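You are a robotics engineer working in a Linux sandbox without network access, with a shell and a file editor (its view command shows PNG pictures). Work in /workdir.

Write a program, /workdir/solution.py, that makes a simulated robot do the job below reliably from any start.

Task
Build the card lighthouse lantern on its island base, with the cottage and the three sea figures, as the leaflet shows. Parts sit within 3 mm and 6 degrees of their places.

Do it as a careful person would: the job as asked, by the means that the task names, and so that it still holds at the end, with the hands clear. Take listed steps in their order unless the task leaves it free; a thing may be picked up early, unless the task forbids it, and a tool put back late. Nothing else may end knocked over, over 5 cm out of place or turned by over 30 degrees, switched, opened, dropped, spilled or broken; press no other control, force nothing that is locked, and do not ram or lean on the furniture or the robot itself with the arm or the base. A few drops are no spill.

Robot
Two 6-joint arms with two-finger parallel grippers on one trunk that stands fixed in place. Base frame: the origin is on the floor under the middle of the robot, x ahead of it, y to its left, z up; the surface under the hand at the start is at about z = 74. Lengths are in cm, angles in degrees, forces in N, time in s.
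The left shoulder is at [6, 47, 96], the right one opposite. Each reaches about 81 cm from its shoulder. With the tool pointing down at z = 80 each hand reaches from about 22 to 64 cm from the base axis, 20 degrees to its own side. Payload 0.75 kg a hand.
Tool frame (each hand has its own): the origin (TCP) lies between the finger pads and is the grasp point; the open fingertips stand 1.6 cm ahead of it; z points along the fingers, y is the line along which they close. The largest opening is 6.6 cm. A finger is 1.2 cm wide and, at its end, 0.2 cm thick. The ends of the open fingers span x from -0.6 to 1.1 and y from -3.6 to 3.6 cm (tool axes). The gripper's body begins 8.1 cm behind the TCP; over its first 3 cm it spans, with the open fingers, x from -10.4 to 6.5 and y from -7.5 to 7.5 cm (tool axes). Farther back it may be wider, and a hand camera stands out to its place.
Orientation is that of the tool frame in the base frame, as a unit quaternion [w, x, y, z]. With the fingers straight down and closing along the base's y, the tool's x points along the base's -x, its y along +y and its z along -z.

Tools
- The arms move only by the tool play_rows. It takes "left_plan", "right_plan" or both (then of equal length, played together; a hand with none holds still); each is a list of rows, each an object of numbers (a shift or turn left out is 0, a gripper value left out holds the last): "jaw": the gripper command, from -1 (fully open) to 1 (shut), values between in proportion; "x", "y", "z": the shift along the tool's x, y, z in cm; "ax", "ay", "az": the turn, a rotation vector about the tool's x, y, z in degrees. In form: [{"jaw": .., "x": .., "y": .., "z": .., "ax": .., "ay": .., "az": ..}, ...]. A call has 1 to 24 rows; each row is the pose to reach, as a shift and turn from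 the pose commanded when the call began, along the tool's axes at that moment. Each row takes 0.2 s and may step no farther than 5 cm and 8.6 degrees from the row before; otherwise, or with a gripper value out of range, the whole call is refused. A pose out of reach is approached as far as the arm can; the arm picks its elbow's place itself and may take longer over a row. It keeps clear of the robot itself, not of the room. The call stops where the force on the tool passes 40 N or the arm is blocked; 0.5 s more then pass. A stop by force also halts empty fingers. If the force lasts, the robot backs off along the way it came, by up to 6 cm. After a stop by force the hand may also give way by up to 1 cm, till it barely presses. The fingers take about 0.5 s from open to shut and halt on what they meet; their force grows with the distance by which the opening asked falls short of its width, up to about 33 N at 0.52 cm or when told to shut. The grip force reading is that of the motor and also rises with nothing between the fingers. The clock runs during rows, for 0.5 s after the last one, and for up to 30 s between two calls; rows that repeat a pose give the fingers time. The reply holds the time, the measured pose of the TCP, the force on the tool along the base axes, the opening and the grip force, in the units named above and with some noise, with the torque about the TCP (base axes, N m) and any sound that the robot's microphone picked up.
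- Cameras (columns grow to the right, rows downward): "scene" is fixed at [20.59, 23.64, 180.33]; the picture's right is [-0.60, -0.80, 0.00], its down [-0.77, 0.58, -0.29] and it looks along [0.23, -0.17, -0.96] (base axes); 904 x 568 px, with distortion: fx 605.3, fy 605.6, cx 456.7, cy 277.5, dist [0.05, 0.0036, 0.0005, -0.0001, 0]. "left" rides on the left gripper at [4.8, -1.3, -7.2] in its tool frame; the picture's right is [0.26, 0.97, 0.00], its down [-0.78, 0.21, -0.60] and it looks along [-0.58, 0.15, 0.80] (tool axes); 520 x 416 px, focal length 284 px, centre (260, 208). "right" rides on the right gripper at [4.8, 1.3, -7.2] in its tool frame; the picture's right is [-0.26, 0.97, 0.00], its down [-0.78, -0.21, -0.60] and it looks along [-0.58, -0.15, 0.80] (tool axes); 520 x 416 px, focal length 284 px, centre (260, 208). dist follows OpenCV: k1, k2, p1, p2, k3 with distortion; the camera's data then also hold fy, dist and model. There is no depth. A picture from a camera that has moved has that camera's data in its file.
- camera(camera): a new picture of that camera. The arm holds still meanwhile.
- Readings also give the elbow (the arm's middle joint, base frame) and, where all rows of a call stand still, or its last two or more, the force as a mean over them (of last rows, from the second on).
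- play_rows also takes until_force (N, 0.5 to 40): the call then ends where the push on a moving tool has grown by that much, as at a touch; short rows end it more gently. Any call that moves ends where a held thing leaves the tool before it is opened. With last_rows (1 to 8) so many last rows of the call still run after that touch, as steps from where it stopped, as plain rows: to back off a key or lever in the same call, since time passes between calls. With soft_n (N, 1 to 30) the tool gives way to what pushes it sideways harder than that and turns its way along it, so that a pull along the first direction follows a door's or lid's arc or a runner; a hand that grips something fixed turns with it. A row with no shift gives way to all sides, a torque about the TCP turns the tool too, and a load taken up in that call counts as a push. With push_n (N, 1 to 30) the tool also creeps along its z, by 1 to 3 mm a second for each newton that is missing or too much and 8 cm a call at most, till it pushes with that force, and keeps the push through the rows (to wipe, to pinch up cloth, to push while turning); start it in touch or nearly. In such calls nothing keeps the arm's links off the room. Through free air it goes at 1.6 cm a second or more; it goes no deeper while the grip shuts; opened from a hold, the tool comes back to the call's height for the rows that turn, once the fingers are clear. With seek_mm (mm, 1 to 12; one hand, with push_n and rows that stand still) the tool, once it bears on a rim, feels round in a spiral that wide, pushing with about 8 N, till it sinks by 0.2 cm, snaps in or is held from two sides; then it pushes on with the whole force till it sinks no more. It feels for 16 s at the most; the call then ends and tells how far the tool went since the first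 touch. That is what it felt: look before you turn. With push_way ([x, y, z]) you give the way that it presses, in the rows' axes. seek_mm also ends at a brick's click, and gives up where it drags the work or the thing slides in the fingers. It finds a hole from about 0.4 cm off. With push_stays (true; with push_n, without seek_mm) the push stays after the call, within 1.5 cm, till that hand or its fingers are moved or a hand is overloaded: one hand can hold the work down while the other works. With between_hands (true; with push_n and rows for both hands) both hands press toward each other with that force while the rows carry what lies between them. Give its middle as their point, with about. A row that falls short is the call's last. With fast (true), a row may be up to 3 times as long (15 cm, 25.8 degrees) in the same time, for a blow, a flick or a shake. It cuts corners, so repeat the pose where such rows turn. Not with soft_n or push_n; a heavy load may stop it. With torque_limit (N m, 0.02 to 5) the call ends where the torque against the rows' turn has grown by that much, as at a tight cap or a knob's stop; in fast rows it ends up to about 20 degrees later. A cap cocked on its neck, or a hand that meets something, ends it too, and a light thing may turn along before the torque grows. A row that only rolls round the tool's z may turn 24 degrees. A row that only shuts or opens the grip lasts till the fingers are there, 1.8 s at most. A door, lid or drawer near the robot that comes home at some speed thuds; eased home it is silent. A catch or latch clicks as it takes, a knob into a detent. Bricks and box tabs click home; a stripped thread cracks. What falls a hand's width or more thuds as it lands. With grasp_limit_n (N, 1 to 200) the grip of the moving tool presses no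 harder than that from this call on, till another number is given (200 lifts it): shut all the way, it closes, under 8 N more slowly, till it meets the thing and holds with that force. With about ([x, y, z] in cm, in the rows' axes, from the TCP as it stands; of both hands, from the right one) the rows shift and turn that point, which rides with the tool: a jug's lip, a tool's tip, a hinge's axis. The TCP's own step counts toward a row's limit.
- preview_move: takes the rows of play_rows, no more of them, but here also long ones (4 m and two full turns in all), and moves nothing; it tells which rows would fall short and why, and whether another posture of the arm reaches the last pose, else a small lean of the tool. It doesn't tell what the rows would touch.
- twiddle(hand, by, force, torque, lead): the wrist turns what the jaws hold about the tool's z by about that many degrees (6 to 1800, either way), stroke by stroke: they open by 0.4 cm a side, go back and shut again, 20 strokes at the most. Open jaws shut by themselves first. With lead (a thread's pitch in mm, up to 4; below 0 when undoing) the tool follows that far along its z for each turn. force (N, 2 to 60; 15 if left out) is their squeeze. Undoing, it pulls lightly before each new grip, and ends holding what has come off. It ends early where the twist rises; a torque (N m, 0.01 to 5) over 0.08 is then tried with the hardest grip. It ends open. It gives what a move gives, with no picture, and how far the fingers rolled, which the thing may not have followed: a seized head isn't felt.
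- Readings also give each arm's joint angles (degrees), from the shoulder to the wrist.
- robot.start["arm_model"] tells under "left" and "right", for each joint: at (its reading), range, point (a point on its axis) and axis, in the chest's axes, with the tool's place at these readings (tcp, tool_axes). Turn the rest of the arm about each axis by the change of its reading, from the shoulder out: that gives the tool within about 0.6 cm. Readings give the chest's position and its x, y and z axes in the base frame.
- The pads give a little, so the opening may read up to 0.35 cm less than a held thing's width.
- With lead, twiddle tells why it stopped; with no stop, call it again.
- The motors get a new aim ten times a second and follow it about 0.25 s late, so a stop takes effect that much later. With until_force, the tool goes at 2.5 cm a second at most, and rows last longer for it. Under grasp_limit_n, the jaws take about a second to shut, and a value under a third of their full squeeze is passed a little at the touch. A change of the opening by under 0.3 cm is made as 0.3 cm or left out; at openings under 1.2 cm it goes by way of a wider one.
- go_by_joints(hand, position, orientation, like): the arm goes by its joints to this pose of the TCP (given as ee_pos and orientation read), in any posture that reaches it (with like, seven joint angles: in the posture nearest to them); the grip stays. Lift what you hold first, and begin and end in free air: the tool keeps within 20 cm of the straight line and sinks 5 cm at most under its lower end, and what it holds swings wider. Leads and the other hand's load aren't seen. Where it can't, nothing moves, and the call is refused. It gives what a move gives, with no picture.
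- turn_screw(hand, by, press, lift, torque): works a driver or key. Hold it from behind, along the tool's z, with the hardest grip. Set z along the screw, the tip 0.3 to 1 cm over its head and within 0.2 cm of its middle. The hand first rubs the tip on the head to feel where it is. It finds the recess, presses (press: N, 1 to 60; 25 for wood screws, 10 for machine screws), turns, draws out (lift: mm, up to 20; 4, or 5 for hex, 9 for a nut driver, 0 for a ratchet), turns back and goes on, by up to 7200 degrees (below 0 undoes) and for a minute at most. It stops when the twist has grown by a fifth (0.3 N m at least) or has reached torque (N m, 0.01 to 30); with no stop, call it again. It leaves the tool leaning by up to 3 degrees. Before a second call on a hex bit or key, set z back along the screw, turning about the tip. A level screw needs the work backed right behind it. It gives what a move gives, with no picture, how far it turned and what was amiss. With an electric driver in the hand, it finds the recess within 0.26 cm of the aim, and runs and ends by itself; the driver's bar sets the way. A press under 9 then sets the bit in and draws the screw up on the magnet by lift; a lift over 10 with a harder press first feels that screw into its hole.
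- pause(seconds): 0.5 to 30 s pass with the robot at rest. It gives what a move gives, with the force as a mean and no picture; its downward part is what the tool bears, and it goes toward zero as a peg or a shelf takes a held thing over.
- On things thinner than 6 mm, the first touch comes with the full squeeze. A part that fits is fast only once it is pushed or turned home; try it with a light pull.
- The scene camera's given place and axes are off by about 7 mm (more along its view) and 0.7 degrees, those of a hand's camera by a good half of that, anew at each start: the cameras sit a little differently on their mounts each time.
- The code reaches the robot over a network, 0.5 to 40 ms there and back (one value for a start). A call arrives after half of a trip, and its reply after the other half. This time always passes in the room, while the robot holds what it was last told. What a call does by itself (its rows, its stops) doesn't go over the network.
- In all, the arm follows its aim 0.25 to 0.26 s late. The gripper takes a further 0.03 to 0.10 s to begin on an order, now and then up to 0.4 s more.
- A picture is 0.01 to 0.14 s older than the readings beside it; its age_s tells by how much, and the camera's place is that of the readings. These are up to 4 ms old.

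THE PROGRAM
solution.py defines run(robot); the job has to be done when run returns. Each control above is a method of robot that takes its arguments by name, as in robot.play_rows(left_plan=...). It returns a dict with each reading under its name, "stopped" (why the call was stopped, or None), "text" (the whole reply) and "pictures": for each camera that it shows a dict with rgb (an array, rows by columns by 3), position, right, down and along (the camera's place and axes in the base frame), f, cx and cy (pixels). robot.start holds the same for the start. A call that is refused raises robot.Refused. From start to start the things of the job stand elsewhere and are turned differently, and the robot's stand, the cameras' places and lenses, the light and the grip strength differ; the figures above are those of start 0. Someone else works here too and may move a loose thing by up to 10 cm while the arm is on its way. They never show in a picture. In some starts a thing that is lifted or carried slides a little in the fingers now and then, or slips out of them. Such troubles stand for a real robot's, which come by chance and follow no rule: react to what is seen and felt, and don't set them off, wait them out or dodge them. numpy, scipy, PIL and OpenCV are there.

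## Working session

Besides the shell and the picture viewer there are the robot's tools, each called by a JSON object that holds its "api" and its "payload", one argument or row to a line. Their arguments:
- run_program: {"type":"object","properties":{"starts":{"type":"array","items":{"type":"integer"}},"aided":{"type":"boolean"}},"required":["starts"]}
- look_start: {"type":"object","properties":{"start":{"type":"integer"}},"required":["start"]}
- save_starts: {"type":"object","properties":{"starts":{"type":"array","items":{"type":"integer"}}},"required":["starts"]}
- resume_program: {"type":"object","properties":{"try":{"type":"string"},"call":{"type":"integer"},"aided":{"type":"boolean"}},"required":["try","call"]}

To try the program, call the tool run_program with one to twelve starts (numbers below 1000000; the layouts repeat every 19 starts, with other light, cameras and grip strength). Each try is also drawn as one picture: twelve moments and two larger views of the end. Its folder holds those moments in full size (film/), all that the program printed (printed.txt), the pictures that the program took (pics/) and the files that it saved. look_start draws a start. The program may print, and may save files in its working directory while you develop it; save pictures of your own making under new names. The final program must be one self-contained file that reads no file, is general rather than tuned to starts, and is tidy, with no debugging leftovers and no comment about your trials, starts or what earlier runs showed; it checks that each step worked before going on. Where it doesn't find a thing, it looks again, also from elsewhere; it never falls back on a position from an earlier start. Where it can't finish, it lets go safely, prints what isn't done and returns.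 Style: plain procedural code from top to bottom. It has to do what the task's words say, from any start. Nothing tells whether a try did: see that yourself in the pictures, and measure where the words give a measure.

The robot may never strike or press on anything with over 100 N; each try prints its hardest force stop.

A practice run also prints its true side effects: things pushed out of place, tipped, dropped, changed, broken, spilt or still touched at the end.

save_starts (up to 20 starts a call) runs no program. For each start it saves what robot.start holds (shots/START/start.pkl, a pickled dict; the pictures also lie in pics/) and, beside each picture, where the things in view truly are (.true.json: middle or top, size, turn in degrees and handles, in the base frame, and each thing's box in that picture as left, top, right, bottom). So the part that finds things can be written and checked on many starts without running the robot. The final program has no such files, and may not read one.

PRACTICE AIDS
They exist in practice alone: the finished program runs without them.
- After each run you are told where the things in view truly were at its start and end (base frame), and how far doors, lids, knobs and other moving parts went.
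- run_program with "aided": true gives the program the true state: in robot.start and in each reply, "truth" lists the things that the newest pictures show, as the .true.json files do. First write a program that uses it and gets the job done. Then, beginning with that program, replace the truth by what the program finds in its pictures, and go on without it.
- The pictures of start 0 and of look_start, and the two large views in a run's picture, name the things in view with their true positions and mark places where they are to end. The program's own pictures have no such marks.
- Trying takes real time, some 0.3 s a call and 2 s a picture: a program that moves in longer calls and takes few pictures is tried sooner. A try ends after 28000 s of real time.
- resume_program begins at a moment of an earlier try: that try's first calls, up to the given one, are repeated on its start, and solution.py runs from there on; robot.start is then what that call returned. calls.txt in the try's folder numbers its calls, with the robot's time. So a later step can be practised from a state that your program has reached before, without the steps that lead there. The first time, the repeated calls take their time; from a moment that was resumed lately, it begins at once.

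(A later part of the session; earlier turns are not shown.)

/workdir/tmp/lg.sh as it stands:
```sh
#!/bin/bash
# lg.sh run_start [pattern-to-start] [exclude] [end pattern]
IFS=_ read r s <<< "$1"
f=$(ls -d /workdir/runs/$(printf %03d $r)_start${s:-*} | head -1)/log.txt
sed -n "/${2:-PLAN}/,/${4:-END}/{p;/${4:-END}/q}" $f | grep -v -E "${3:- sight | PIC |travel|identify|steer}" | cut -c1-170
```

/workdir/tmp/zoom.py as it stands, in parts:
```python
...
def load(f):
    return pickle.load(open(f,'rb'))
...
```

```bash
cd /workdir; cat dev/p9_run.py dev/p9_main.py dev/p3_arm.py dev/p0_head.py
```

```text
# ---------------------------------------------------------------- the job

def begin(robot):
    for state in (hands, things, world):
        state.clear()
    unknowns = max(rows.stop for rows in ROWS.values())
    world.update({'robot': robot, 'spread': np.zeros((unknowns, unknowns)), 'empty holders': [], 'leads': [],
                  'first limits': {'roof': .19}})
    for side in ('left', 'right'):
        shoulder = np.add(robot.start['arm_model'][side]['point'][1], robot.start['chest position'])
        signs = np.where([1, 0, 0, 1, 0, 1], -np.sign(shoulder[1]), 1)
        hands[side] = dict(side=side, shoulder=shoulder, signs=signs, error=np.zeros(18), load=None, jaw=-1., sag=SAG,
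                           failures=[])
        world['spread'][ROWS[side], ROWS[side]] = np.diag(ARM_DOUBT ** 2)
    take_readings(robot.start)
    for side, hand in hands.items():
        view, outward = view_of(robot.start['pictures'][side]), np.sign(hand['shoulder'][1])
        mount = inv(hand['tool']) @ view['pose']
        hand.update(mount=mount, lens=view, mount_spread=spread_of(.35, .25), seen_at=hand['q'],
                    rest=posture(hand, pose((33, 33 * outward, 98)) @ leaning(-25 * outward, 10)))
        find_mount(hand, view)
    for hand in hands.values():
        glide(hand, hand['q'] + SAG)


def sort_cards():
    """Of two equal cards, take first the one that stands in the way of the other."""
    for a, b in (GABLES, WALLS):
        if middle(a)[1] > middle(b)[1]:
            first, second = things[a]['pose'], things[b]['pose']
            believe(a, second, .2, 1.5)
            believe(b, first, .2, 1.5)


def laden():
    return next((hand for hand in hands.values() if hand['load']), None)


def move(name, scene, early=None):
    """Take a part and put it in its seat, or in a resting place on its way there."""
    cost, hand, grip, place = plan(name, scene, early)
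    note('PLAN', name, cost, hand['side'], angle(-Z, grip[:3, 2]), place['final'], place['pose'][:3, 3])  #DBG
    if cost == np.inf:
        give_up(f'the {kind_of(name)} cannot be reached')
    hand['place'] = place
    take(hand, name, grip)
    leave(hand, [place])


def make_room(turn):
    """Move out now any later part that the growing model would put out of reach."""
    for name in loose():
        if name != turn and kind_of(name) not in CARDS and not things[name].get('reachable'):
            things[name]['reachable'] = True
            scene = scene_before(name)
            cost = plan(name, scene)[0]
            note('  outlook', name, cost)  #DBG
            if cost > 5 and plan(name, scene, standing(name))[0] < cost - 1:
                move(name, scene, standing(name))


def advance(name):
    """Do what is next for the part whose turn it is."""
    hand = laden()
    if hand:
        places = [hand['place']] * (hand['load'] == name or not hand['place']['final'])
        leave(hand, places + resting_places(hand['load'], standing()))
        return
    if world['leads'] or name not in things:
        survey()
    if name not in things:
        give_up(f'the {kind_of(name)} is not found')
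    make_room(name)
    move(name, standing(name))


def recover():
    """After a setback, get both hands under control and up into free air."""
    for hand in hands.values():
        if hand['command'] is None:
            glide(hand, hand['q'] + SAG)
        name = hand['load']
        if name and not holding(hand):
            let_go(hand)
            doubt(name, .5, 8)
            if not confirm([look(hand), look(other(hand))], name):
                forget(name)
        for _ in range(2):
            if clearance(hand['tool'], pieces_now(hand), clutter(standing())) < 1.5:
                creep(hand, 3.5 * way_out(hand['tool']), apply(hand['tool'], CONTACT))


def take_stock():
    """Find the island and the parts."""
    survey()
    for n in things: note('FOUND', n, middle(n), turn_of(things[n]['pose']), things[n].get('score'), truth(n))  #DBG
    if set(missing()) & {'island', *GABLES, *WALLS}:
        give_up('not found: ' + ', '.join(missing()))
    pin('island', things['island']['pose'], .001, .001)
    sort_cards()


def succeeds(step, *arguments):
    try:
        step(*arguments)
    except (RuntimeError, world['robot'].Refused) as trouble:
        print('Setback:', trouble)
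        note('TROUBLE', trouble)  #DBG
        return False
    return True


def undone():
    return [name for name in STEPS if not seated(name)]


def build():
    """Take the steps in their order, until all are done or one has failed too often. A vain search counts fourfold."""
    tries = dict.fromkeys(STEPS, 0)
    while undone() and tries[undone()[0]] < 9:
        name = undone()[0]
        lost = name not in things
        if not succeeds(advance, name):
            succeeds(recover)
        tries[name] += 4 if lost and name not in things else 1


def look_over():
    """See that cottage and tower still stand, by the parts that top them."""
    for name in ('roof', 'dome'):
        verify([], name, things[name]['pose'])


def run(robot):
    begin(robot)
    if succeeds(take_stock) or succeeds(recover) and succeeds(take_stock):
        build()
        if not undone() and not succeeds(look_over):
            succeeds(recover)
            build()
    for hand in hands.values():
        if hand['load'] and not succeeds(put_down, hand):
            succeeds(let_go, hand)
        succeeds(park, hand)
    print('Not done: ' + ', '.join(undone()) if undone() else 'Lighthouse, cottage and figures are in place.')
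# ---------------------------------------------------------------- the arms

LINKS = ((0, 0, 0), (0, 0, 0), (5.95, 0, 30), (0, 0, 30), (0, 0, 0), (0, 0, 0))
AXES = (Z, Y, Y, Z, Y, Z)
WRIST = 19.98
LOWEST = np.array([-120, -60, 27, -150, 9, -170])
HIGHEST = np.array([120, 69.5, 165, 150, 122, 170])
SAG = np.array([0, -1.6, -.45, 0, -.12, 0])
FRICTION = np.array([.17, 1.22, .36, .12, .23, .12])
NIMBLE = [0, 1, 4]
LEAST = np.array([.35, .6, .7, .7, .7, .7])
WIDEST = 6.6

hands, things, world = {}, {}, {}


def give_up(reason):
    raise RuntimeError(reason)


def other(hand):
    return hands['left' if hand['side'] == 'right' else 'right']


def chain(hand, q):
    """The tool's pose at these joint angles, and how it moves with each of them."""
    T, joints = pose(hand['shoulder']), []
    for link, axis, turn in zip(LINKS, AXES, q):
        T = T @ pose(link, turn * axis)
        joints.append((T[:3, :3] @ axis, T[:3, 3]))
    T = T @ pose(WRIST * Z)
    axes, points = np.array(joints).swapaxes(0, 1)
    return T, np.c_[np.radians(np.cross(axes, T[:3, 3] - points)), axes].T


def posture(hand, T):
    """The joint angles, elbow up, for a pose of the tool."""
    wrist = T[:3, 3] - WRIST * T[:3, 2] - hand['shoulder']
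    span, upper, fore = norm(wrist), norm(LINKS[2]), norm(LINKS[3])
    first, second = (np.degrees(np.arccos(min(1, (a * a + span * span - b * b) / (2 * a * span))))
                     for a, b in ((upper, fore), (fore, upper)))
    slope = heading((wrist[2], norm(wrist[:2])))
    lift = slope - first - heading(LINKS[2][::-2])
    R = (pose(turn=heading(wrist) * Z) @ pose(turn=(slope + second) * Y))[:3, :3].T @ T[:3, :3]
    return np.array([heading(wrist), lift, slope + second - lift, heading(R[:, 2]),
                     heading((R[2, 2], norm(R[:2, 2]))), heading((-R[2, 0], R[2, 1]))])


def strain(q):
    """How awkward a posture is; infinite where it can't be taken."""
    room = np.minimum(q - LOWEST, HIGHEST - q)
    if room.min() < 0:
        return np.inf
    return (np.maximum(1 - room / [30, 13, 40, 60, 28, 25], 0) ** 2).sum() + (q[3] / 150) ** 2


def misreading(hand, q):
    """How the tool's true pose departs from its reading with each of the arm's unknown errors."""
    T, J = chain(hand, q)
    return np.c_[J, np.r_[T[:3, :3], np.zeros((3, 3))], np.eye(6, 3), np.eye(6)]


def true_tool(hand, q):
    return nudged(chain(hand, q)[0], misreading(hand, q) @ hand['error'])


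def posture_for(hand, T):
    """The joint readings at which the tool truly has this pose."""
    q = posture(hand, T)
    for _ in range(2):
        q = posture(hand, nudged(T, -misreading(hand, q) @ hand['error']))
    return q


def refresh():
    """Bring the tools, and what they hold, in line with the readings and the errors known so far."""
    for hand in hands.values():
        hand['tool'] = true_tool(hand, hand['q'])
        if hand['load']:
            things[hand['load']]['pose'] = hand['tool'] @ hand['grip']


def take_readings(reply):
    """The joint angles as read, improved by the finer reading of the tool's pose."""
    for side, hand in hands.items():
        q = np.delete(reply[side + '_joint angles'], 2) * hand['signs']
        w, *vector = reply[side + '_orientation']
        T = pose(reply[side + '_ee_pos'], np.degrees(Rotation.from_quat([*vector, w]).as_rotvec()))
        reached, J = chain(hand, q)
        q += J.T @ np.linalg.solve(J @ J.T + spread_of(.25, 1.6), gap(T, reached))
        hand.update(q=q, opening=reply[side + '_opening'])
    refresh()


def record(hand, command, reply):
    """Note where a move has left the arm. After a stop its commanded pose is no longer known."""
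    take_readings(reply)
    hand['command'] = None if reply['stopped'] else command
    if reply['stopped']:
        note('STOPPED', hand['side'], reply['text'])  #DBG
        give_up(f"the {hand['side']} hand was stopped: {reply['stopped']}")


def glide(hand, command):
    """One even move of all joints, which also makes the commanded pose known."""
    T = chain(hand, command)[0]
    record(hand, command, world['robot'].go_by_joints(
        hand=hand['side'], position=T[:3, 3].tolist(), like=np.insert(command * hand['signs'], 2, 0).tolist(),
        orientation=np.roll(Rotation.from_matrix(T[:3, :3]).as_quat(), 1).tolist()))


def play(hand, commands, **options):
    """Send joint commands as rows, which count from the pose last commanded."""
    for first in range(0, len(commands), 24):
        batch, origin = commands[first:first + 24], inv(chain(hand, hand['command'])[0])
        steps = [origin @ chain(hand, command)[0] for command in batch]
        rows = [dict(zip(('x', 'y', 'z', 'ax', 'ay', 'az', 'jaw'), map(float, (*T[:3, 3], *turn_of(T), hand['jaw']))))
                for T in steps]
        record(hand, batch[-1], world['robot'].play_rows(**{hand['side'] + '_plan': rows}, **options))


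def between(hand, start, end, shift, turn):
    """Postures on the way from one to another, at most so far apart."""
    J = [chain(hand, start + (end - start) * share)[1] @ (end - start) for share in (0, .5, 1)]
    count = int(max(max(norm(j[:3]) / shift, norm(j[3:]) / turn) for j in J)) + 1
    return list(np.linspace(start, end, count + 1)[1:])


def drive(hand, path, pace=3.5):
    """Go through postures. Each joint's command leads it by the friction that it has to overcome."""
    commands, before, way = [hand['command']], hand['q'], np.zeros(6)
    for q in path:
        for point in between(hand, before, q, pace, 2.2 * pace):
            way = np.where(abs(q - before) > .15, np.sign(q - before), way)
            commands += between(hand, commands[-1], point + hand['sag'] + way * FRICTION, 4.5, 7.9)
        before = q
    play(hand, commands[1:])


def astray(hand, T, focus):
    """The way, along its own axes, that a frame on the tool has yet to go until the tool is at pose T."""
    return (inv(hand['tool'] @ focus) @ T @ focus)[:3, 3]


def come_in(hand, T, way=Z, length=1.5):
    """Back off with all joints, come to a pose in one move and settle: that repeats closely in spite of friction."""
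    goal, near, back = (posture_for(hand, pose(distance * way) @ T) for distance in (0, 1.5, length))
    side = np.sign(near - goal + .3 * LEAST)
    back = goal + side * np.maximum(side * (back - goal), LEAST)
    glide(hand, back + hand['sag'] + np.sign(back - hand['q']) * FRICTION)
    glide(hand, goal + hand['sag'] - side * FRICTION)
    take_readings(world['robot'].pause(seconds=1.5))
    return goal - hand['q']


def steer(hand, T, focus, tolerance, way=Z):
    """Come in to a pose, adding a share of each miss to the commands, until a frame on the tool is within tolerance."""
    for gain in (.8, .6, .5, .4, .4, .4):
        hand['sag'] = np.clip(hand['sag'] + gain * come_in(hand, T, way), SAG - 2, SAG + 2)
        note('   steer', astray(hand, T, focus), hand['sag'] - SAG)  #DBG
        if norm(astray(hand, T, focus) / tolerance) < 1:
            break


def creep(hand, shift, point):
    """Shift a point on the tool along a straight line. Joints with little way to go would stick: others stand in."""
    start = hand['q']
    shares = np.linspace(0, 1, int(norm(shift) / .45) + 2)
    path = np.array([posture_for(hand, pose(share * shift) @ hand['tool']) for share in shares]) - start
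    idle = abs(path[-1]) < np.minimum(LEAST, .5 * abs(path[-1, 1:3]).max())
    idle[[0, 4]] = False
    J = np.diag([1, 1, 1, .05, .05, .05]) @ about(hand['tool'][:3, 3], point) @ chain(hand, start)[1]
    path[:, ~idle] += path[:, idle] @ (np.linalg.pinv(J[:, ~idle]) @ J[:, idle]).T
    path[:, idle] = 0
    commands = start + path + hand['sag'] + np.clip(path[-1] / .06, -1, 1) * FRICTION
    play(hand, between(hand, hand['command'], commands[0], 3, 6) + list(commands[1:]))


def leverage(hand, point):
    """How a point on the tool moves with each degree of each joint."""
    return (about(hand['tool'][:3, 3], point) @ chain(hand, hand['q'])[1])[:3]


def slant(hand, point):
    """The way that a point on the tool goes while the shoulder alone raises it by 1 cm."""
    return leverage(hand, point)[:, 1] / leverage(hand, point)[2, 1]


def nimble_step(hand, q, shift, point):
    """The turns of waist, shoulder and wrist that shift a point on the tool. The elbow would jump, so it stays."""
    T, motions = chain(hand, q)
    J, step = (about(T[:3, 3], point) @ motions)[:3, NIMBLE], np.zeros(6)
    step[NIMBLE] = np.linalg.solve(J.T @ J + .002 * np.eye(3), J.T @ shift)
    return step * (abs(step) > (.02, .02, 0, 0, .1, 0))


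def ease(hand, shift, point):
    """Shift a point on the tool a little, while friction holds the joints that have no part in it."""
    step, sag = nimble_step(hand, hand['q'], shift, point), np.r_[SAG[0], hand['sag'][1], SAG[2:]]
    before = hand['q']  #DBG
    glide(hand, hand['q'] + sag + step + np.sign(step) * FRICTION)
    note('    ease', step, hand['q'] - before - step)  #DBG


def set_jaws(hand, opening, force=200):
    hand['jaw'] = float(np.clip(1 - 2 * opening / WIDEST, -1, 1))
    play(hand, [hand['command']] * (7 if opening == 0 else 3), grasp_limit_n=force)


"""Build the card lighthouse lantern: cottage, tower and sea figures, in the leaflet's order.

Lengths are in cm, angles in degrees, and a pose is a 4 x 4 matrix.  Every part is found by fitting a
model of its shape to the pictures, and is steered to its seat by the camera of the hand that holds it.
"""
import cv2
import numpy as np
from numpy.lib.stride_tricks import sliding_window_view
from scipy.ndimage import gaussian_filter1d
from scipy.spatial import ConvexHull
from scipy.spatial.transform import Rotation

inv, norm = np.linalg.inv, np.linalg.norm
Y, Z = np.eye(3)[1:]


# ---------------------------------------------------------------- poses

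def pose(shift=(0, 0, 0), turn=(0, 0, 0)):
    """The pose of a shift and a rotation vector."""
    T = np.eye(4)
    T[:3, :3] = cv2.Rodrigues(np.radians(np.array(turn, float)))[0]
    T[:3, 3] = shift
    return T


def apply(T, points):
    return np.asarray(points, float) @ T[:3, :3].T + T[:3, 3]


def turn_of(R):
    return np.degrees(Rotation.from_matrix(R[:3, :3]).as_rotvec())


def gap(A, B):
    """Shift and turn, along the base axes, that take pose B to pose A."""
    return np.r_[A[:3, 3] - B[:3, 3], turn_of(A[:3, :3] @ B[:3, :3].T)]


def nudged(T, step):
    """Pose T after a shift and a turn about its own origin, both along the base axes."""
    return pose(T[:3, 3] + step[:3], step[3:]) @ pose(-T[:3, 3]) @ T


def about(origin, pivot):
    """Turns a small motion about an origin into the same motion about a pivot."""
    H = np.eye(6)
    H[:3, 3:] = np.radians(np.cross(np.eye(3), pivot - origin)).T
    return H


def unit(v):
    return v / (norm(v, axis=-1, keepdims=True) + 1e-12)


def angle(a, b):
    return np.degrees(np.arctan2(norm(np.cross(a, b)), np.dot(a, b)))


def heading(v):
    return np.degrees(np.arctan2(v[1], v[0]))
```

```bash
cd /workdir; bash tmp/lg.sh 30_57 "PLAN wall a" " sight | PIC |travel|identify|steer|ease" "PLAN wall b" | head -120
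```

```text
109|207|496 PLAN wall a 3.14 right 45.00 True [56.28 -2.37 76.47]
117|219|507    descent [0.05 0.18 0.10]
118|220|508    descent [-0.06 -0.00 0.06]
119|221|508    descent [-0.01 0.13 0.10]
120|222|509    descent [-0.08 0.01 -0.02]
120|222|509   grasp miss [-0.08 0.01 -0.02 0.30 -0.47 1.21] ([53.0, -25.4, 76.9], -90.0, 90)
121|224|514   gripped wall a 0.08
123|230|524   watch 1.66 [-8.67 6.71 7.75] 1
129|236|535   seen wall a [0.46 0.43 -0.96] [0.53 -0.44 0.02] ([56.6, -2.5, 84.8], -90.0, 90)
137|245|547   seen wall a [0.03 0.01 -0.01] [0.13 0.11 0.16] ([56.8, -2.2, 83.8], -90.0, 90)
138|247|548   dipped wall a [0.09 0.18 0.07]
139|247|550   lowered wall a [-0.27 -0.07 -1.24]
140|248|552     stir 0 [-0.24 -0.01 -0.33]
141|249|554   lowered wall a [-0.03 0.06 -0.06]
143|249|558   straddling [-0.05 0.06 -1.07] ([56.8, -2.2, 81.5], -91.0, 90)
143|249|558   lining wall a [0.17 0.20 0.00] -0.67
144|251|562   lining wall a [-0.22 -0.13 0.00] -0.06
145|252|565   lining wall a [-0.02 0.09 0.00] -0.35
146|252|567   lining wall a [-0.12 0.12 0.00] -0.12
148|254|571   dipped wall a [-0.31 -0.08 -0.84]
149|255|573     stir 0 [-0.46 -0.17 -0.83]
150|255|575     stir 1 [-0.34 -0.21 -0.81]
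151|256|577     stir 2 [-0.23 -0.20 -0.79]
152|257|580     stir 3 [-0.14 0.12 -0.85]
153|258|582     stir 4 [-0.14 0.18 -0.86]
154|258|584     stir 5 [-0.47 0.11 -0.81]
157|259|592   wider wall a [True, False] [False, True]
157|259|592   straddling [-0.45 0.17 -0.68] ([57.3, -2.3, 81.1], -92.0, 90)
157|259|592   lining wall a [-0.31 0.26 0.00] -0.28
158|262|599   lining wall a [-0.20 0.14 0.00] -0.07
159|263|601   lining wall a [-0.20 0.13 0.00] -0.06
160|264|603   lining wall a [-0.18 0.13 0.00] -0.06
162|265|607   dipped wall a [-0.32 0.05 -0.78]
163|266|609     stir 0 [-0.56 -0.13 -0.60]
164|267|612     stir 1 [-0.43 -0.04 -0.65]
165|267|614     stir 2 [-0.42 0.14 -0.62]
166|268|616     stir 3 [-0.31 0.21 -0.71]
167|269|618     stir 4 [-0.31 0.27 -0.71]
168|270|620     stir 5 [-0.36 0.29 -0.66]
171|270|628   wider wall a [True, False] [False, True]
171|270|628   straddling [-0.39 0.31 -0.46] ([57.2, -2.4, 81.0], -92.0, 89)
171|270|628   lining wall a [-0.30 0.37 0.00] -0.06
172|273|634   lining wall a [-0.09 0.14 0.00] -0.07
173|274|636   lining wall a [-0.12 -0.02 0.00] -0.06
174|275|639   lining wall a [-0.12 -0.04 0.00] -0.05
176|276|643   dipped wall a [-0.24 -0.12 -0.79]
177|277|645     stir 0 [-0.47 -0.24 -0.74]
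178|278|648     stir 1 [-0.27 -0.27 -0.78]
179|279|650     stir 2 [-0.19 -0.20 -0.78]
180|279|652     stir 3 [-0.16 -0.04 -0.76]
181|280|655     stir 4 [-0.12 0.17 -0.82]
182|281|657     stir 5 [-0.46 0.15 -0.79]
185|282|664   wider wall a [True, False] [False, True]
185|282|664   straddling [-0.36 0.21 -0.53] ([57.3, -2.4, 81.3], -93.0, 89)
185|282|664   lining wall a [-0.25 0.28 0.00] -0.13
186|284|671   lining wall a [-0.07 0.02 0.00] -0.04
187|285|673   lining wall a [-0.07 0.03 0.00] -0.02
188|286|675   lining wall a [-0.02 0.13 0.00] -0.07
190|288|679   dipped wall a [-0.32 -0.12 -0.74]
191|288|682     stir 0 [-0.36 -0.12 -0.71]
192|289|684     stir 1 [-0.40 -0.21 -0.67]
193|290|686     stir 2 [-0.24 -0.08 -0.67]
194|290|688     stir 3 [-0.29 0.04 -0.63]
195|291|690     stir 4 [-0.32 0.19 -0.60]
196|292|692     stir 5 [-0.36 0.23 -0.61]
198|294|696   lowered wall a [-0.33 0.17 -0.85]
199|294|698     stir 0 [-0.33 -0.02 -0.81]
200|295|700     stir 1 [-0.40 -0.14 -0.79]
201|296|702     stir 2 [-0.13 -0.09 -0.99]
202|296|704     stir 3 [-0.18 0.17 -0.97]
203|297|707     stir 4 [-0.23 0.23 -0.94]
204|298|709     stir 5 [-0.44 0.16 -0.71]
205|299|711     stir 6 [-0.46 0.04 -0.67]
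206|299|713     stir 7 [-0.49 -0.05 -0.69]
207|300|715     stir 8 [-0.23 -0.15 -0.95]
208|301|717     stir 9 [-0.12 0.23 -1.04]
209|302|719     stir 10 [-0.10 0.26 -1.12]
210|302|721     stir 11 [-0.34 0.14 -0.86]
212|302|727   wider wall a [True, False] [False, True]
213|305|734   lowered wall a [-0.50 -0.08 -0.77]
214|306|736     stir 0 [-0.50 -0.08 -0.77]
215|307|738     stir 1 [-0.54 -0.13 -0.74]
216|308|741     stir 2 [-0.43 0.06 -0.76]
217|308|743     stir 3 [-0.30 0.23 -0.89]
218|309|745     stir 4 [-0.31 0.24 -0.90]
219|310|747     stir 5 [-0.54 0.21 -0.74]
220|310|749     stir 6 [-0.51 0.00 -0.76]
221|311|751     stir 7 [-0.53 -0.10 -0.73]
222|312|753     stir 8 [-0.37 -0.14 -0.83]
223|313|755     stir 9 [-0.30 0.17 -0.88]
224|314|757     stir 10 [-0.25 0.25 -0.95]
225|314|759     stir 11 [-0.55 0.15 -0.72]
225|314|759   in wall a [-0.55 0.15 -0.72] [32.37 67.23 31.21 40.63 59.50 -68.70] ([57.3, -2.4, 80.7], -92.0, 89)
230|320|767   left wall a True [0.19 0.18 0.22] 1.01 ([57.5, -2.4, 78.5], -105.0, 90)
233|326|770   left wall a True [0.21 0.19 0.24] 0.70 ([57.5, -2.4, 78.5], -105.0, 90)
236|332|775   wider wall a [False] [False]
236|332|775   left wall a True [0.20 0.19 0.24] 0.69 ([57.5, -2.4, 78.5], -105.0, 90)
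236|332|775 TROUBLE the wall is not where it was put
236|332|775 PLAN wall a inf left 60.00 True [56.28 -2.37 76.47]
236|332|775 TROUBLE the wall cannot be reached
236|332|776 PLAN wall a inf left 60.00 True [56.28 -2.37 76.47]
236|332|776 TROUBLE the wall cannot be reached
236|332|776 PLAN wall a inf left 60.00 True [56.28 -2.37 76.47]
236|332|776 TROUBLE the wall cannot be reached
236|332|776 PLAN wall a inf left 60.00 True [56.28 -2.37 76.47]
236|332|776 TROUBLE the wall cannot be reached
236|332|777 PLAN wall a inf left 60.00 True [56.28 -2.37 76.47]
236|332|777 TROUBLE the wall cannot be reached
236|332|777 PLAN wall a inf left 60.00 True [56.28 -2.37 76.47]
236|332|777 TROUBLE the wall cannot be reached
236|332|777 PLAN wall a inf left 60.00 True [56.28 -2.37 76.47]
236|332|777 TROUBLE the wall cannot be reached
236|332|777 PLAN wall a inf left 60.00 True [56.28 -2.37 76.47]
236|332|777 TROUBLE the wall cannot be reached
237|338|780 END
```

```bash
cd /workdir; bash tmp/lg.sh 30_65 "PLAN wall a" " sight | PIC |travel|identify|ease" "PLAN wall b" | head -70; echo; bash tmp/lg.sh 30_69 "PLAN drum1" " sight | PIC |identify|ease" "PLAN drum2" | head -120
```

```text
106|208|507 PLAN wall a 3.07 right 45.00 True [56.76 -3.28 76.46]
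112|220|515    steer [0.20 0.16 0.14] [0.11 -0.01 0.16 0.24 0.13 0.01]
115|223|517    steer [0.09 -0.01 -0.02] [0.05 -0.00 0.24 0.32 0.08 -0.15]
117|224|520    descent [-0.00 -0.01 -0.02]
118|225|520    descent [-0.00 0.10 0.05]
119|226|520    descent [-0.01 0.01 0.06]
119|226|520   grasp miss [-0.01 0.01 0.06 0.17 -0.31 0.25] ([53.0, -25.4, 76.9], -90.0, 90)
120|228|525   gripped wall a 0.07
122|234|534   watch 1.74 [-8.85 6.47 7.50] 1
128|240|544 TROUBLE the wall has turned in the hand
130|245|551   watch 1.73 [-8.85 6.47 7.50] 1
136|250|563 TROUBLE the wall has turned in the hand
138|255|570   watch 1.74 [-8.85 6.47 7.50] 1
144|260|578 TROUBLE the wall has turned in the hand
147|267|587   watch 1.73 [-8.85 6.47 7.50] 1
153|272|595 TROUBLE the wall has turned in the hand
156|279|604   watch 1.74 [-8.85 6.47 7.50] 1
162|284|613 TROUBLE the wall has turned in the hand
165|291|620   watch 1.74 [-8.85 6.47 7.50] 1
171|296|629 TROUBLE the wall has turned in the hand
173|301|634   watch 1.74 [-8.85 6.47 7.50] 1
179|306|643 TROUBLE the wall has turned in the hand
182|313|651   watch 1.74 [-8.85 6.47 7.50] 1
188|318|660 TROUBLE the wall has turned in the hand
191|325|668   watch 1.74 [-8.85 6.47 7.50] 1
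197|330|677 TROUBLE the wall has turned in the hand
208|356|704 FORGET wall a [36.36 -7.94 77.07] ([36.4, -6.9, 76.9], 121.0, 90)
209|359|705 END

283|462|862 PLAN drum1 1.12 left 40.00 True [54.29 -5.07 76.46]
283|462|862 travel left [-52.04 46.77 67.47 32.87 83.67 -123.89] 3
290|478|870    steer [-0.19 0.12 0.12] [0.08 -0.05 0.22 0.18 0.17 -0.11]
293|481|872    steer [-0.04 0.13 0.04] [0.03 0.00 0.25 0.29 0.38 -0.14]
295|483|874    descent [-0.06 0.07 0.04]
296|484|874    descent [-0.03 -0.03 -0.03]
297|484|875    descent [-0.03 0.19 0.16]
298|485|875    descent [-0.05 0.04 -0.03]
298|485|875   grasp miss [-0.05 0.04 -0.03 0.12 -0.45 0.53] ([46.2, 17.7, 76.5], -76.0, 0)
299|488|879   gripped drum1 5.61
300|490|882 travel left [-47.50 59.97 44.75 0.47 33.35 -4.52] None
301|495|886 travel left [-47.50 59.97 44.75 0.47 33.35 -4.52] 3
302|500|890   watch 1.68 [-8.21 -10.29 13.08] 1
308|507|899   seen drum1 [0.50 -0.46 -0.85] [-1.82 -1.15 -0.39] ([54.5, -5.6, 80.0], 176.0, 2)
311|512|903    steer [0.01 -0.05 0.32] [0.07 -0.28 0.48 -0.02 0.03 0.04]
314|515|907    steer [-0.01 -0.02 0.07] [0.09 -0.28 0.41 -0.20 0.09 0.29]
316|515|909   wider drum1 [False, True] [True, True]
316|515|909   seen drum1 [-0.14 0.05 0.05] [3.81 3.89 -0.29] ([54.8, -5.8, 79.1], 176.0, 6)
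319|520|918    steer [0.08 0.10 0.47] [0.10 -0.48 0.20 0.10 0.21 0.05]
322|524|923    steer [0.02 -0.10 -0.17] [0.08 -0.26 -0.04 0.12 0.26 -0.23]
325|527|927    steer [0.08 0.02 0.05] [0.11 -0.26 -0.05 0.12 0.17 -0.08]
328|531|931    steer [-0.02 -0.08 0.01] [0.11 -0.31 0.07 0.01 -0.00 0.01]
331|535|934    steer [-0.01 -0.01 0.11] [0.12 -0.30 -0.03 -0.07 0.07 0.10]
333|535|938   seen drum1 [0.05 -0.07 0.12] [0.78 0.98 0.07] ([54.7, -5.7, 79.0], 176.0, 4)
336|539|942    steer [0.01 0.03 -2.11] [0.12 0.83 0.47 -0.01 -0.30 0.16]
339|543|946    steer [0.06 0.04 -1.28] [0.14 1.53 0.30 0.02 -0.18 0.13]
342|546|950    steer [0.02 -0.09 -0.84] [0.11 2.00 -0.14 0.05 0.03 0.01]
345|550|954    steer [0.01 -0.08 -0.31] [0.11 2.00 -0.68 -0.01 0.38 -0.08]
348|554|959    steer [0.02 -0.01 -0.61] [0.11 2.00 -1.12 -0.03 0.70 0.03]
351|558|963    steer [0.09 -0.00 -1.62] [0.07 2.00 -1.10 0.22 0.61 -0.23]
353|558|966 TROUBLE the drum1 has turned in the hand
353|558|966 travel left [-47.25 68.81 24.59 -1.56 50.88 -2.62] 1
354|560|968   watch 1.77 [-5.92 -14.53 9.31] 1
357|563|971 STOPPED left t: 562.9
left_ee_pos: [55.15, -5.88, 87.74]
left_orientation: [0.296, 0.354, 0.876, -0.142]
left_ft_force: [2.7, -4.0, 0.3]
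left_torque: [0.07, 0.07, 0.05]
left_opening: 5.5
left_gripper_force: 7.7
left_joint angles: [47.0, 65.8, 0.0, 23.3, 0.6, 52.7, 2.6]
left_elbow: [26.31, 25.19, 102.89]
right_ee_pos: [48.04, -19.44, 85.38]
right_orientation: [0.224, -0.628, 0.728, 0.161]
right_ft_force: [0.9, 0.6, 0.3]
right_torque: [-0.04, -0.02, 0.03]
right_opening: 6.58
right_gripper_force: 0.0
right_joint angles: [23.6, 27.0, 0.0, 99.2, 40.4, 40.6, -86.3]
right_elbow: [23.32, -39.41, 120.0]
chest position: [0.01, -0.02, 96.01]
chest axes: [[1.0, 0.0, 0.0], [0.0, 1.0, 0.0], [0.0, 0.0, 1.0]]
stops so far: 1, the hardest at 40 N
stopped (left hand): the force on the tool passed its limit at 40 N (the readings are from after the stop); the commanded pose is now the measured one
357|563|971 TROUBLE the left hand was stopped: stopped (left hand): the force on the tool passed its limit at 40 N (the readings are from after the stop); the commanded p
358|564|972 travel left [-47.25 68.81 24.59 -1.56 50.88 -2.62] 1
359|565|974   watch 1.77 [-5.92 -14.53 9.31] 1
362|568|977 STOPPED left t: 567.5
left_ee_pos: [55.24, -5.9, 88.32]
left_orientation: [0.3, 0.355, 0.874, -0.143]
left_ft_force: [-4.5, 5.2, -1.0]
left_torque: [-0.11, -0.05, 0.02]
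left_opening: 5.5
left_gripper_force: 7.8
left_joint angles: [46.9, 65.3, 0.0, 23.3, 0.5, 52.6, 2.4]
left_elbow: [26.29, 25.31, 103.1]
right_ee_pos: [48.04, -19.43, 85.39]
right_orientation: [0.224, -0.627, 0.729, 0.161]
right_ft_force: [1.8, 0.3, 0.8]
right_torque: [-0.03, 0.06, 0.05]
right_opening: 6.58
right_gripper_force: 0.0
right_joint angles: [23.6, 27.0, 0.0, 99.1, 40.4, 40.6, -86.1]
right_elbow: [23.32, -39.41, 120.0]
chest position: [0.01, -0.02, 96.01]
chest axes: [[1.0, 0.0, 0.0], [0.0, 1.0, 0.0], [0.0, 0.0, 1.0]]
stops so far: 2, the hardest at 40 N
stopped (left hand): the force on the tool passed its limit at 40 N (the readings are from after the stop); the commanded pose is now the measured one
362|568|977 TROUBLE the left hand was stopped: stopped (left hand): the force on the tool passed its limit at 40 N (the readings are from after the stop); the commanded p
363|568|977 travel left [-47.25 68.81 24.59 -1.56 50.88 -2.62] 1
364|570|980   watch 1.77 [-5.92 -14.53 9.31] 1
370|575|988 TROUBLE the drum1 has turned in the hand
370|575|988 travel left [-62.06 60.14 42.59 -1.20 43.59 -3.24] None
371|579|992 travel left [-62.06 60.14 42.59 -1.20 43.59 -3.24] 3
372|581|995   watch 2.11 [6.09 -14.46 9.31] 1
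378|589|1006   seen drum1 [0.09 -0.44 -0.36] [-2.01 -0.63 -0.04] ([38.6, -13.8, 77.3], 165.0, 2)
381|594|1018    steer [-0.49 0.06 0.65] [-0.09 0.98 -0.00 -0.24 0.33 0.06]
384|597|1029    steer [0.03 -0.03 0.73] [-0.11 0.50 0.27 -0.11 0.05 -0.09]
387|601|1041    steer [0.22 0.03 0.69] [-0.04 0.18 0.39 0.00 -0.15 -0.12]
390|604|1045    steer [0.15 0.08 0.54] [0.00 -0.02 0.40 0.09 -0.12 -0.18]
393|608|1048    steer [0.03 0.04 0.33] [0.04 -0.14 0.40 -0.02 -0.08 -0.19]
396|612|1052    steer [0.07 -0.02 0.22] [0.07 -0.25 0.50 -0.08 -0.23 -0.01]
398|612|1054   seen drum1 [0.12 -0.12 0.07] [-0.37 -0.51 -0.30] ([38.5, -14.0, 77.0], 166.0, 1)
401|616|1058    steer [-0.01 0.09 0.00] [0.07 -0.28 0.49 -0.00 0.00 0.12]
404|620|1061    steer [-0.01 0.00 0.01] [0.09 -0.34 0.62 -0.09 -0.11 0.23]
406|620|1063   seen drum1 [0.00 -0.00 -0.01] [0.11 0.15 -0.12] ([38.6, -14.1, 77.1], 166.0, 1)
407|621|1064   dipped drum1 [-0.02 0.05 -0.15]
408|622|1064     stir 0 [-0.06 0.08 -0.15]
409|622|1065     stir 1 [-0.46 -0.04 -0.19]
410|623|1066     stir 2 [-0.31 -0.28 0.10]
412|623|1070   in drum1 [-0.35 -0.26 0.07] [-61.70 63.02 43.82 -1.19 39.80 -3.28] ([38.9, -13.7, 76.5], 166.0, 0)
416|628|1077   left drum1 True [-15.86 -7.94 -1.57] 0.23 ([38.9, -13.7, 76.5], 166.0, 0)
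416|628|1079 PLAN drum1 0.45 right 30.00 True [54.29 -5.07 76.46]
416|628|1079 travel right [58.69 49.08 59.75 -27.17 93.32 -45.17] None
417|634|1081 travel right [58.69 49.08 59.75 -27.17 93.32 -45.17] 3
423|643|1089    steer [0.11 0.06 0.28] [0.05 0.15 -0.07 -0.24 0.50 0.18]
426|646|1091    steer [-0.05 -0.04 0.02] [0.05 0.16 -0.04 -0.27 0.37 0.02]
427|646|1092   wider drum1 [False] [False]
427|646|1092 FORGET drum1 [38.46 -13.05 76.49] ([38.2, -8.1, 76.5], 166.0, 0)
427|646|1098 TROUBLE things by the drum1 are not where they were
427|646|1099 PLAN drum1 0.47 right 30.00 True [54.29 -5.07 76.46]
427|646|1099 travel right [38.07 40.60 75.87 26.98 70.99 69.63] 3
434|663|1108    steer [0.11 0.05 0.00] [0.09 0.03 0.16 -0.04 0.10 0.02]
436|664|1109    descent [0.10 -0.05 0.13]
437|665|1110    descent [0.02 -0.15 0.19]
438|665|1110    descent [0.03 0.04 0.00]
438|665|1110   grasp miss [0.03 0.04 0.00 -0.30 -0.10 0.53] ([38.2, -8.1, 76.5], 166.0, 0)
439|668|1116   gripped drum1 5.57
440|671|1120 travel right [49.39 54.70 52.40 -32.08 55.75 -121.04] 3
442|679|1127   watch 2.12 [-2.29 14.32 9.06] 1
```

```bash
cd /workdir; ls runs/030_start57 | head -30; cat tmp/crop.py; cat tmp/sheet.py; grep -n -E "left gable|in gable|FOUND (island|gable|wall)" runs/030_start57/log.txt | cut -c1-200; python - <<'E'
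import pickle
s=pickle.load(open('shots/0/start.pkl','rb'))
print(s['arm_model']['right']['range'])
E
```

```text
calls.txt
end.pk
film
film.png
log.txt
pics
printed.txt
s001.pk
s002.pk
s003.pk
s004.pk
s005.pk
s006.pk
s007.pk
s008.pk
s009.pk
s010.pk
s011.pk
s012.pk
s013.pk
s014.pk
s015.pk
s016.pk
s017.pk
s018.pk
s019.pk
s020.pk
s021.pk
s022.pk
s023.pk
import sys; sys.path.insert(0,'/workdir/dev')
from full import *
# crop.py run name half scale ns... : crops around a thing; scale<0 -> with overlay
d=folder(sys.argv[1]); ns=[]; name=sys.argv[2]; half=float(sys.argv[3]); W=int(sys.argv[4]); QUIET[0]=True
for a in sys.argv[5:]: ns+=list(range(int(a.split('-')[0]),int(a.split('-')[-1])+1))
ims=[]
for n in ns:
    v=restore(f'{d}/s{n:03d}.pk')
    P=middle(name) if name in things else apply(things['island']['pose'],eval(name))
    c,z=project(v,P); r=half*v['f']/z; s=abs(W)/2/r
    im=v['image'][:,:,::-1].astype('u1')
    M=np.array([[s,0,abs(W)/2-s*c[0]],[0,s,abs(W)/2-s*c[1]]]); out=cv2.warpAffine(im,M,(abs(W),abs(W)),flags=cv2.INTER_CUBIC)
    if W<0:
        sight(v,'island'); B=scenery(v['hand']); mv=[b for b in B if b['name'] and b['name']!='island']
        for b in mv:
            if norm(middle(b['name'])-P)<half*2:
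                for p in outline(v,[b],[o for o in B if o is not b],2,np.array([-.3,.3]))[1]: cv2.circle(out,tuple(int(x) for x in M@[*p,1]),1,(0,255,0) if b['name']==name else (0,0,255),-1)
    ims.append(label(out[::-1,::-1],f"{n} {v['hand']['side'][0]}"))
cv2.imwrite('/workdir/tmp/a.png',pack(ims,1600))
import sys; sys.path.insert(0,'/workdir/dev')
from full import *
# sheet.py run scale n1 n2 ... (a-b ranges)
d=folder(sys.argv[1]); ns=[]
for a in sys.argv[3:]:
    ns+=list(range(int(a.split('-')[0]),int(a.split('-')[-1])+1))
cv2.imwrite('/workdir/tmp/a.png',pack([raw(f'{d}/s{n:03d}.pk',float(sys.argv[2])) for n in ns if os.path.exists(f'{d}/s{n:03d}.pk')],1600))
18:5|6|85   sight left gable a 0.90 148 [0.01 -0.03 -0.01 -0.13 -0.12 -0.07] sd [0.49 0.39 0.08 0.52 1.01 2.10]
87:14|60|257 FOUND island [52.00 2.84 75.99] [0.00 0.00 -0.16] None None
91:14|60|257 FOUND gable a [59.90 -16.17 78.41] [0.04 -0.81 0.21] 0.85 ([60.5, -16.0, 78.5], -90.0, 90)
92:14|60|257 FOUND wall a [52.43 -15.54 76.89] [-0.21 0.44 -0.41] 0.86 ([53.0, -15.4, 76.9], -90.0, 90)
101:14|60|257 FOUND gable b [59.85 -25.64 78.43] [0.10 -0.18 0.18] 0.87 ([60.5, -25.5, 78.5], -90.0, 90)
104:14|60|257 FOUND wall b [52.36 -25.50 76.93] [0.45 -0.08 0.08] 0.87 ([53.0, -25.4, 76.9], -90.0, 90)
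154:39|114|359   sight left gable a 0.93 163 [0.04 -0.01 -0.14 -0.39 -0.39 0.00] sd [0.08 0.05 0.12 0.43 0.79 0.47]
163:47|123|373   sight left gable a 0.93 162 [-0.01 -0.02 -0.01 -0.22 -0.07 0.12] sd [0.03 0.03 0.03 0.32 0.36 0.34]
174:51|126|381   sight left gable a 0.86 118 [-0.01 -0.00 -0.02 -0.01 0.02 0.03] sd [0.02 0.03 0.03 0.26 0.27 0.29]
175:51|126|381   in gable a [0.02 -0.00 -0.01] [56.53 60.69 51.56 -56.29 47.76 -92.30] ([54.9, 0.5, 79.1], -179.0, 90)
181:56|132|390   sight left gable a 0.79 124 [-0.01 0.01 -0.05 -0.03 -0.09 -0.03] sd [0.04 0.03 0.10 0.38 0.75 0.39]
182:56|132|390   left gable a True [-0.03 0.01 0.00] 0.25 ([54.9, 0.5, 79.1], -179.0, 90)
219:79|177|448   sight left gable a 0.87 179 [-0.02 0.02 0.01 0.07 -0.25 0.01] sd [0.02 0.04 0.03 0.31 0.35 0.33]
221:79|177|449   sight left gable b 0.92 146 [0.02 0.02 -0.19 -0.09 -0.22 -0.05] sd [0.05 0.04 0.12 0.38 0.85 0.46]
232:93|193|467   sight left gable a 0.91 175 [-0.00 0.02 0.02 0.06 -0.10 0.05] sd [0.02 0.03 0.02 0.25 0.25 0.27]
234:93|193|467   sight left gable b 0.88 118 [0.00 0.01 -0.02 -0.01 0.11 0.03] sd [0.02 0.03 0.03 0.29 0.44 0.35]
252:104|200|487   sight left gable a 0.91 165 [-0.01 0.01 0.01 0.04 -0.11 0.01] sd [0.01 0.02 0.02 0.22 0.20 0.23]
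254:104|200|487   sight left gable b 0.84 70 [-0.02 0.00 -0.02 -0.02 0.05 0.00] sd [0.02 0.03 0.03 0.25 0.35 0.30]
255:104|200|487   in gable b [-0.01 -0.05 -0.16] [49.58 52.11 60.04 -34.48 46.72 -111.68] ([54.9, -5.0, 79.2], -179.0, 90)
261:109|207|495   sight left gable b 0.92 85 [0.00 0.00 0.01 -0.02 -0.02 0.08] sd [0.04 0.03 0.10 0.39 0.97 0.41]
262:109|207|495   left gable b True [0.01 0.03 0.02] 0.49 ([54.9, -5.0, 79.1], -179.0, 90)
299:129|236|533   sight left gable b 0.87 164 [-0.02 -0.02 -0.04 0.03 -0.35 0.07] sd [0.03 0.03 0.04 0.39 0.63 0.41]
301:129|236|534   sight left gable a 0.75 133 [-0.01 -0.01 -0.02 0.02 -0.10 0.06] sd [0.02 0.02 0.02 0.21 0.19 0.22]
312:137|245|546   sight left gable a 0.71 124 [-0.01 -0.01 -0.02 0.01 -0.05 0.04] sd [0.02 0.02 0.02 0.18 0.17 0.19]
313:137|245|546   sight left gable b 0.82 163 [-0.00 -0.01 -0.01 0.00 -0.20 0.02] sd [0.02 0.02 0.03 0.33 0.45 0.32]
329:143|249|557   sight left gable b 0.89 155 [-0.03 -0.02 0.01 0.07 -0.31 0.04] sd [0.02 0.02 0.02 0.28 0.29 0.26]
331:143|249|557   sight left gable a 0.84 131 [-0.00 0.01 0.00 0.06 -0.05 0.04] sd [0.02 0.02 0.02 0.17 0.16 0.17]
357:157|259|589   sight left gable b 0.14 24 [0.09 0.09 -0.03 -0.07 -0.07 -0.07] sd [0.02 0.02 0.02 0.25 0.26 0.23]
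359:157|259|589   sight left gable a 0.86 146 [-0.00 -0.03 0.01 0.32 -0.18 -0.36] sd [0.02 0.02 0.02 0.16 0.16 0.16]
388:171|270|626   sight left gable b 0.41 73 [0.10 0.08 0.02 0.02 0.03 -0.11] sd [0.02 0.02 0.02 0.25 0.26 0.23]
390:171|270|626   sight left gable a 0.52 93 [0.00 -0.06 0.02 0.09 -0.06 -0.27] sd [0.02 0.02 0.02 0.15 0.15 0.16]
419:185|282|661   sight left gable b 0.16 28 [0.02 0.04 -0.02 0.04 -0.02 0.03] sd [0.02 0.02 0.02 0.26 0.27 0.23]
421:185|282|662   sight left gable a 0.76 122 [0.02 0.00 0.02 0.30 -0.17 -0.32] sd [0.02 0.02 0.02 0.16 0.15 0.16]
464:212|302|724   sight left gable b 0.54 97 [0.07 0.10 0.07 -1.15 0.04 -0.14] sd [0.02 0.09 0.02 1.50 0.27 0.23]
466:212|302|725   sight left gable a 0.82 140 [0.02 0.05 -0.02 0.06 -0.06 -0.36] sd [0.02 0.04 0.02 0.53 0.14 0.15]
492:230|320|766   sight left gable a 0.80 125 [0.02 0.03 -0.02 0.13 -0.05 -0.22] sd [0.02 0.03 0.02 0.45 0.14 0.15]
493:230|320|766   sight left gable b 0.85 154 [-0.01 -0.05 -0.01 0.44 -0.03 -0.09] sd [0.02 0.08 0.02 1.35 0.27 0.23]
501:233|326|770   sight left gable a 0.80 122 [0.01 0.01 -0.02 0.25 -0.10 -0.33] sd [0.02 0.02 0.02 0.27 0.15 0.16]
502:233|326|770   sight left gable b 0.89 149 [-0.00 -0.01 -0.00 -0.19 0.02 -0.06] sd [0.02 0.03 0.02 0.39 0.26 0.23]
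[[-175.0, 175.0], [-104.0, 70.0], [0.0, 0.0], [2.0, 178.0], [-175.0, 175.0], [-105.0, 126.0], [-175.0, 175.0]]
```

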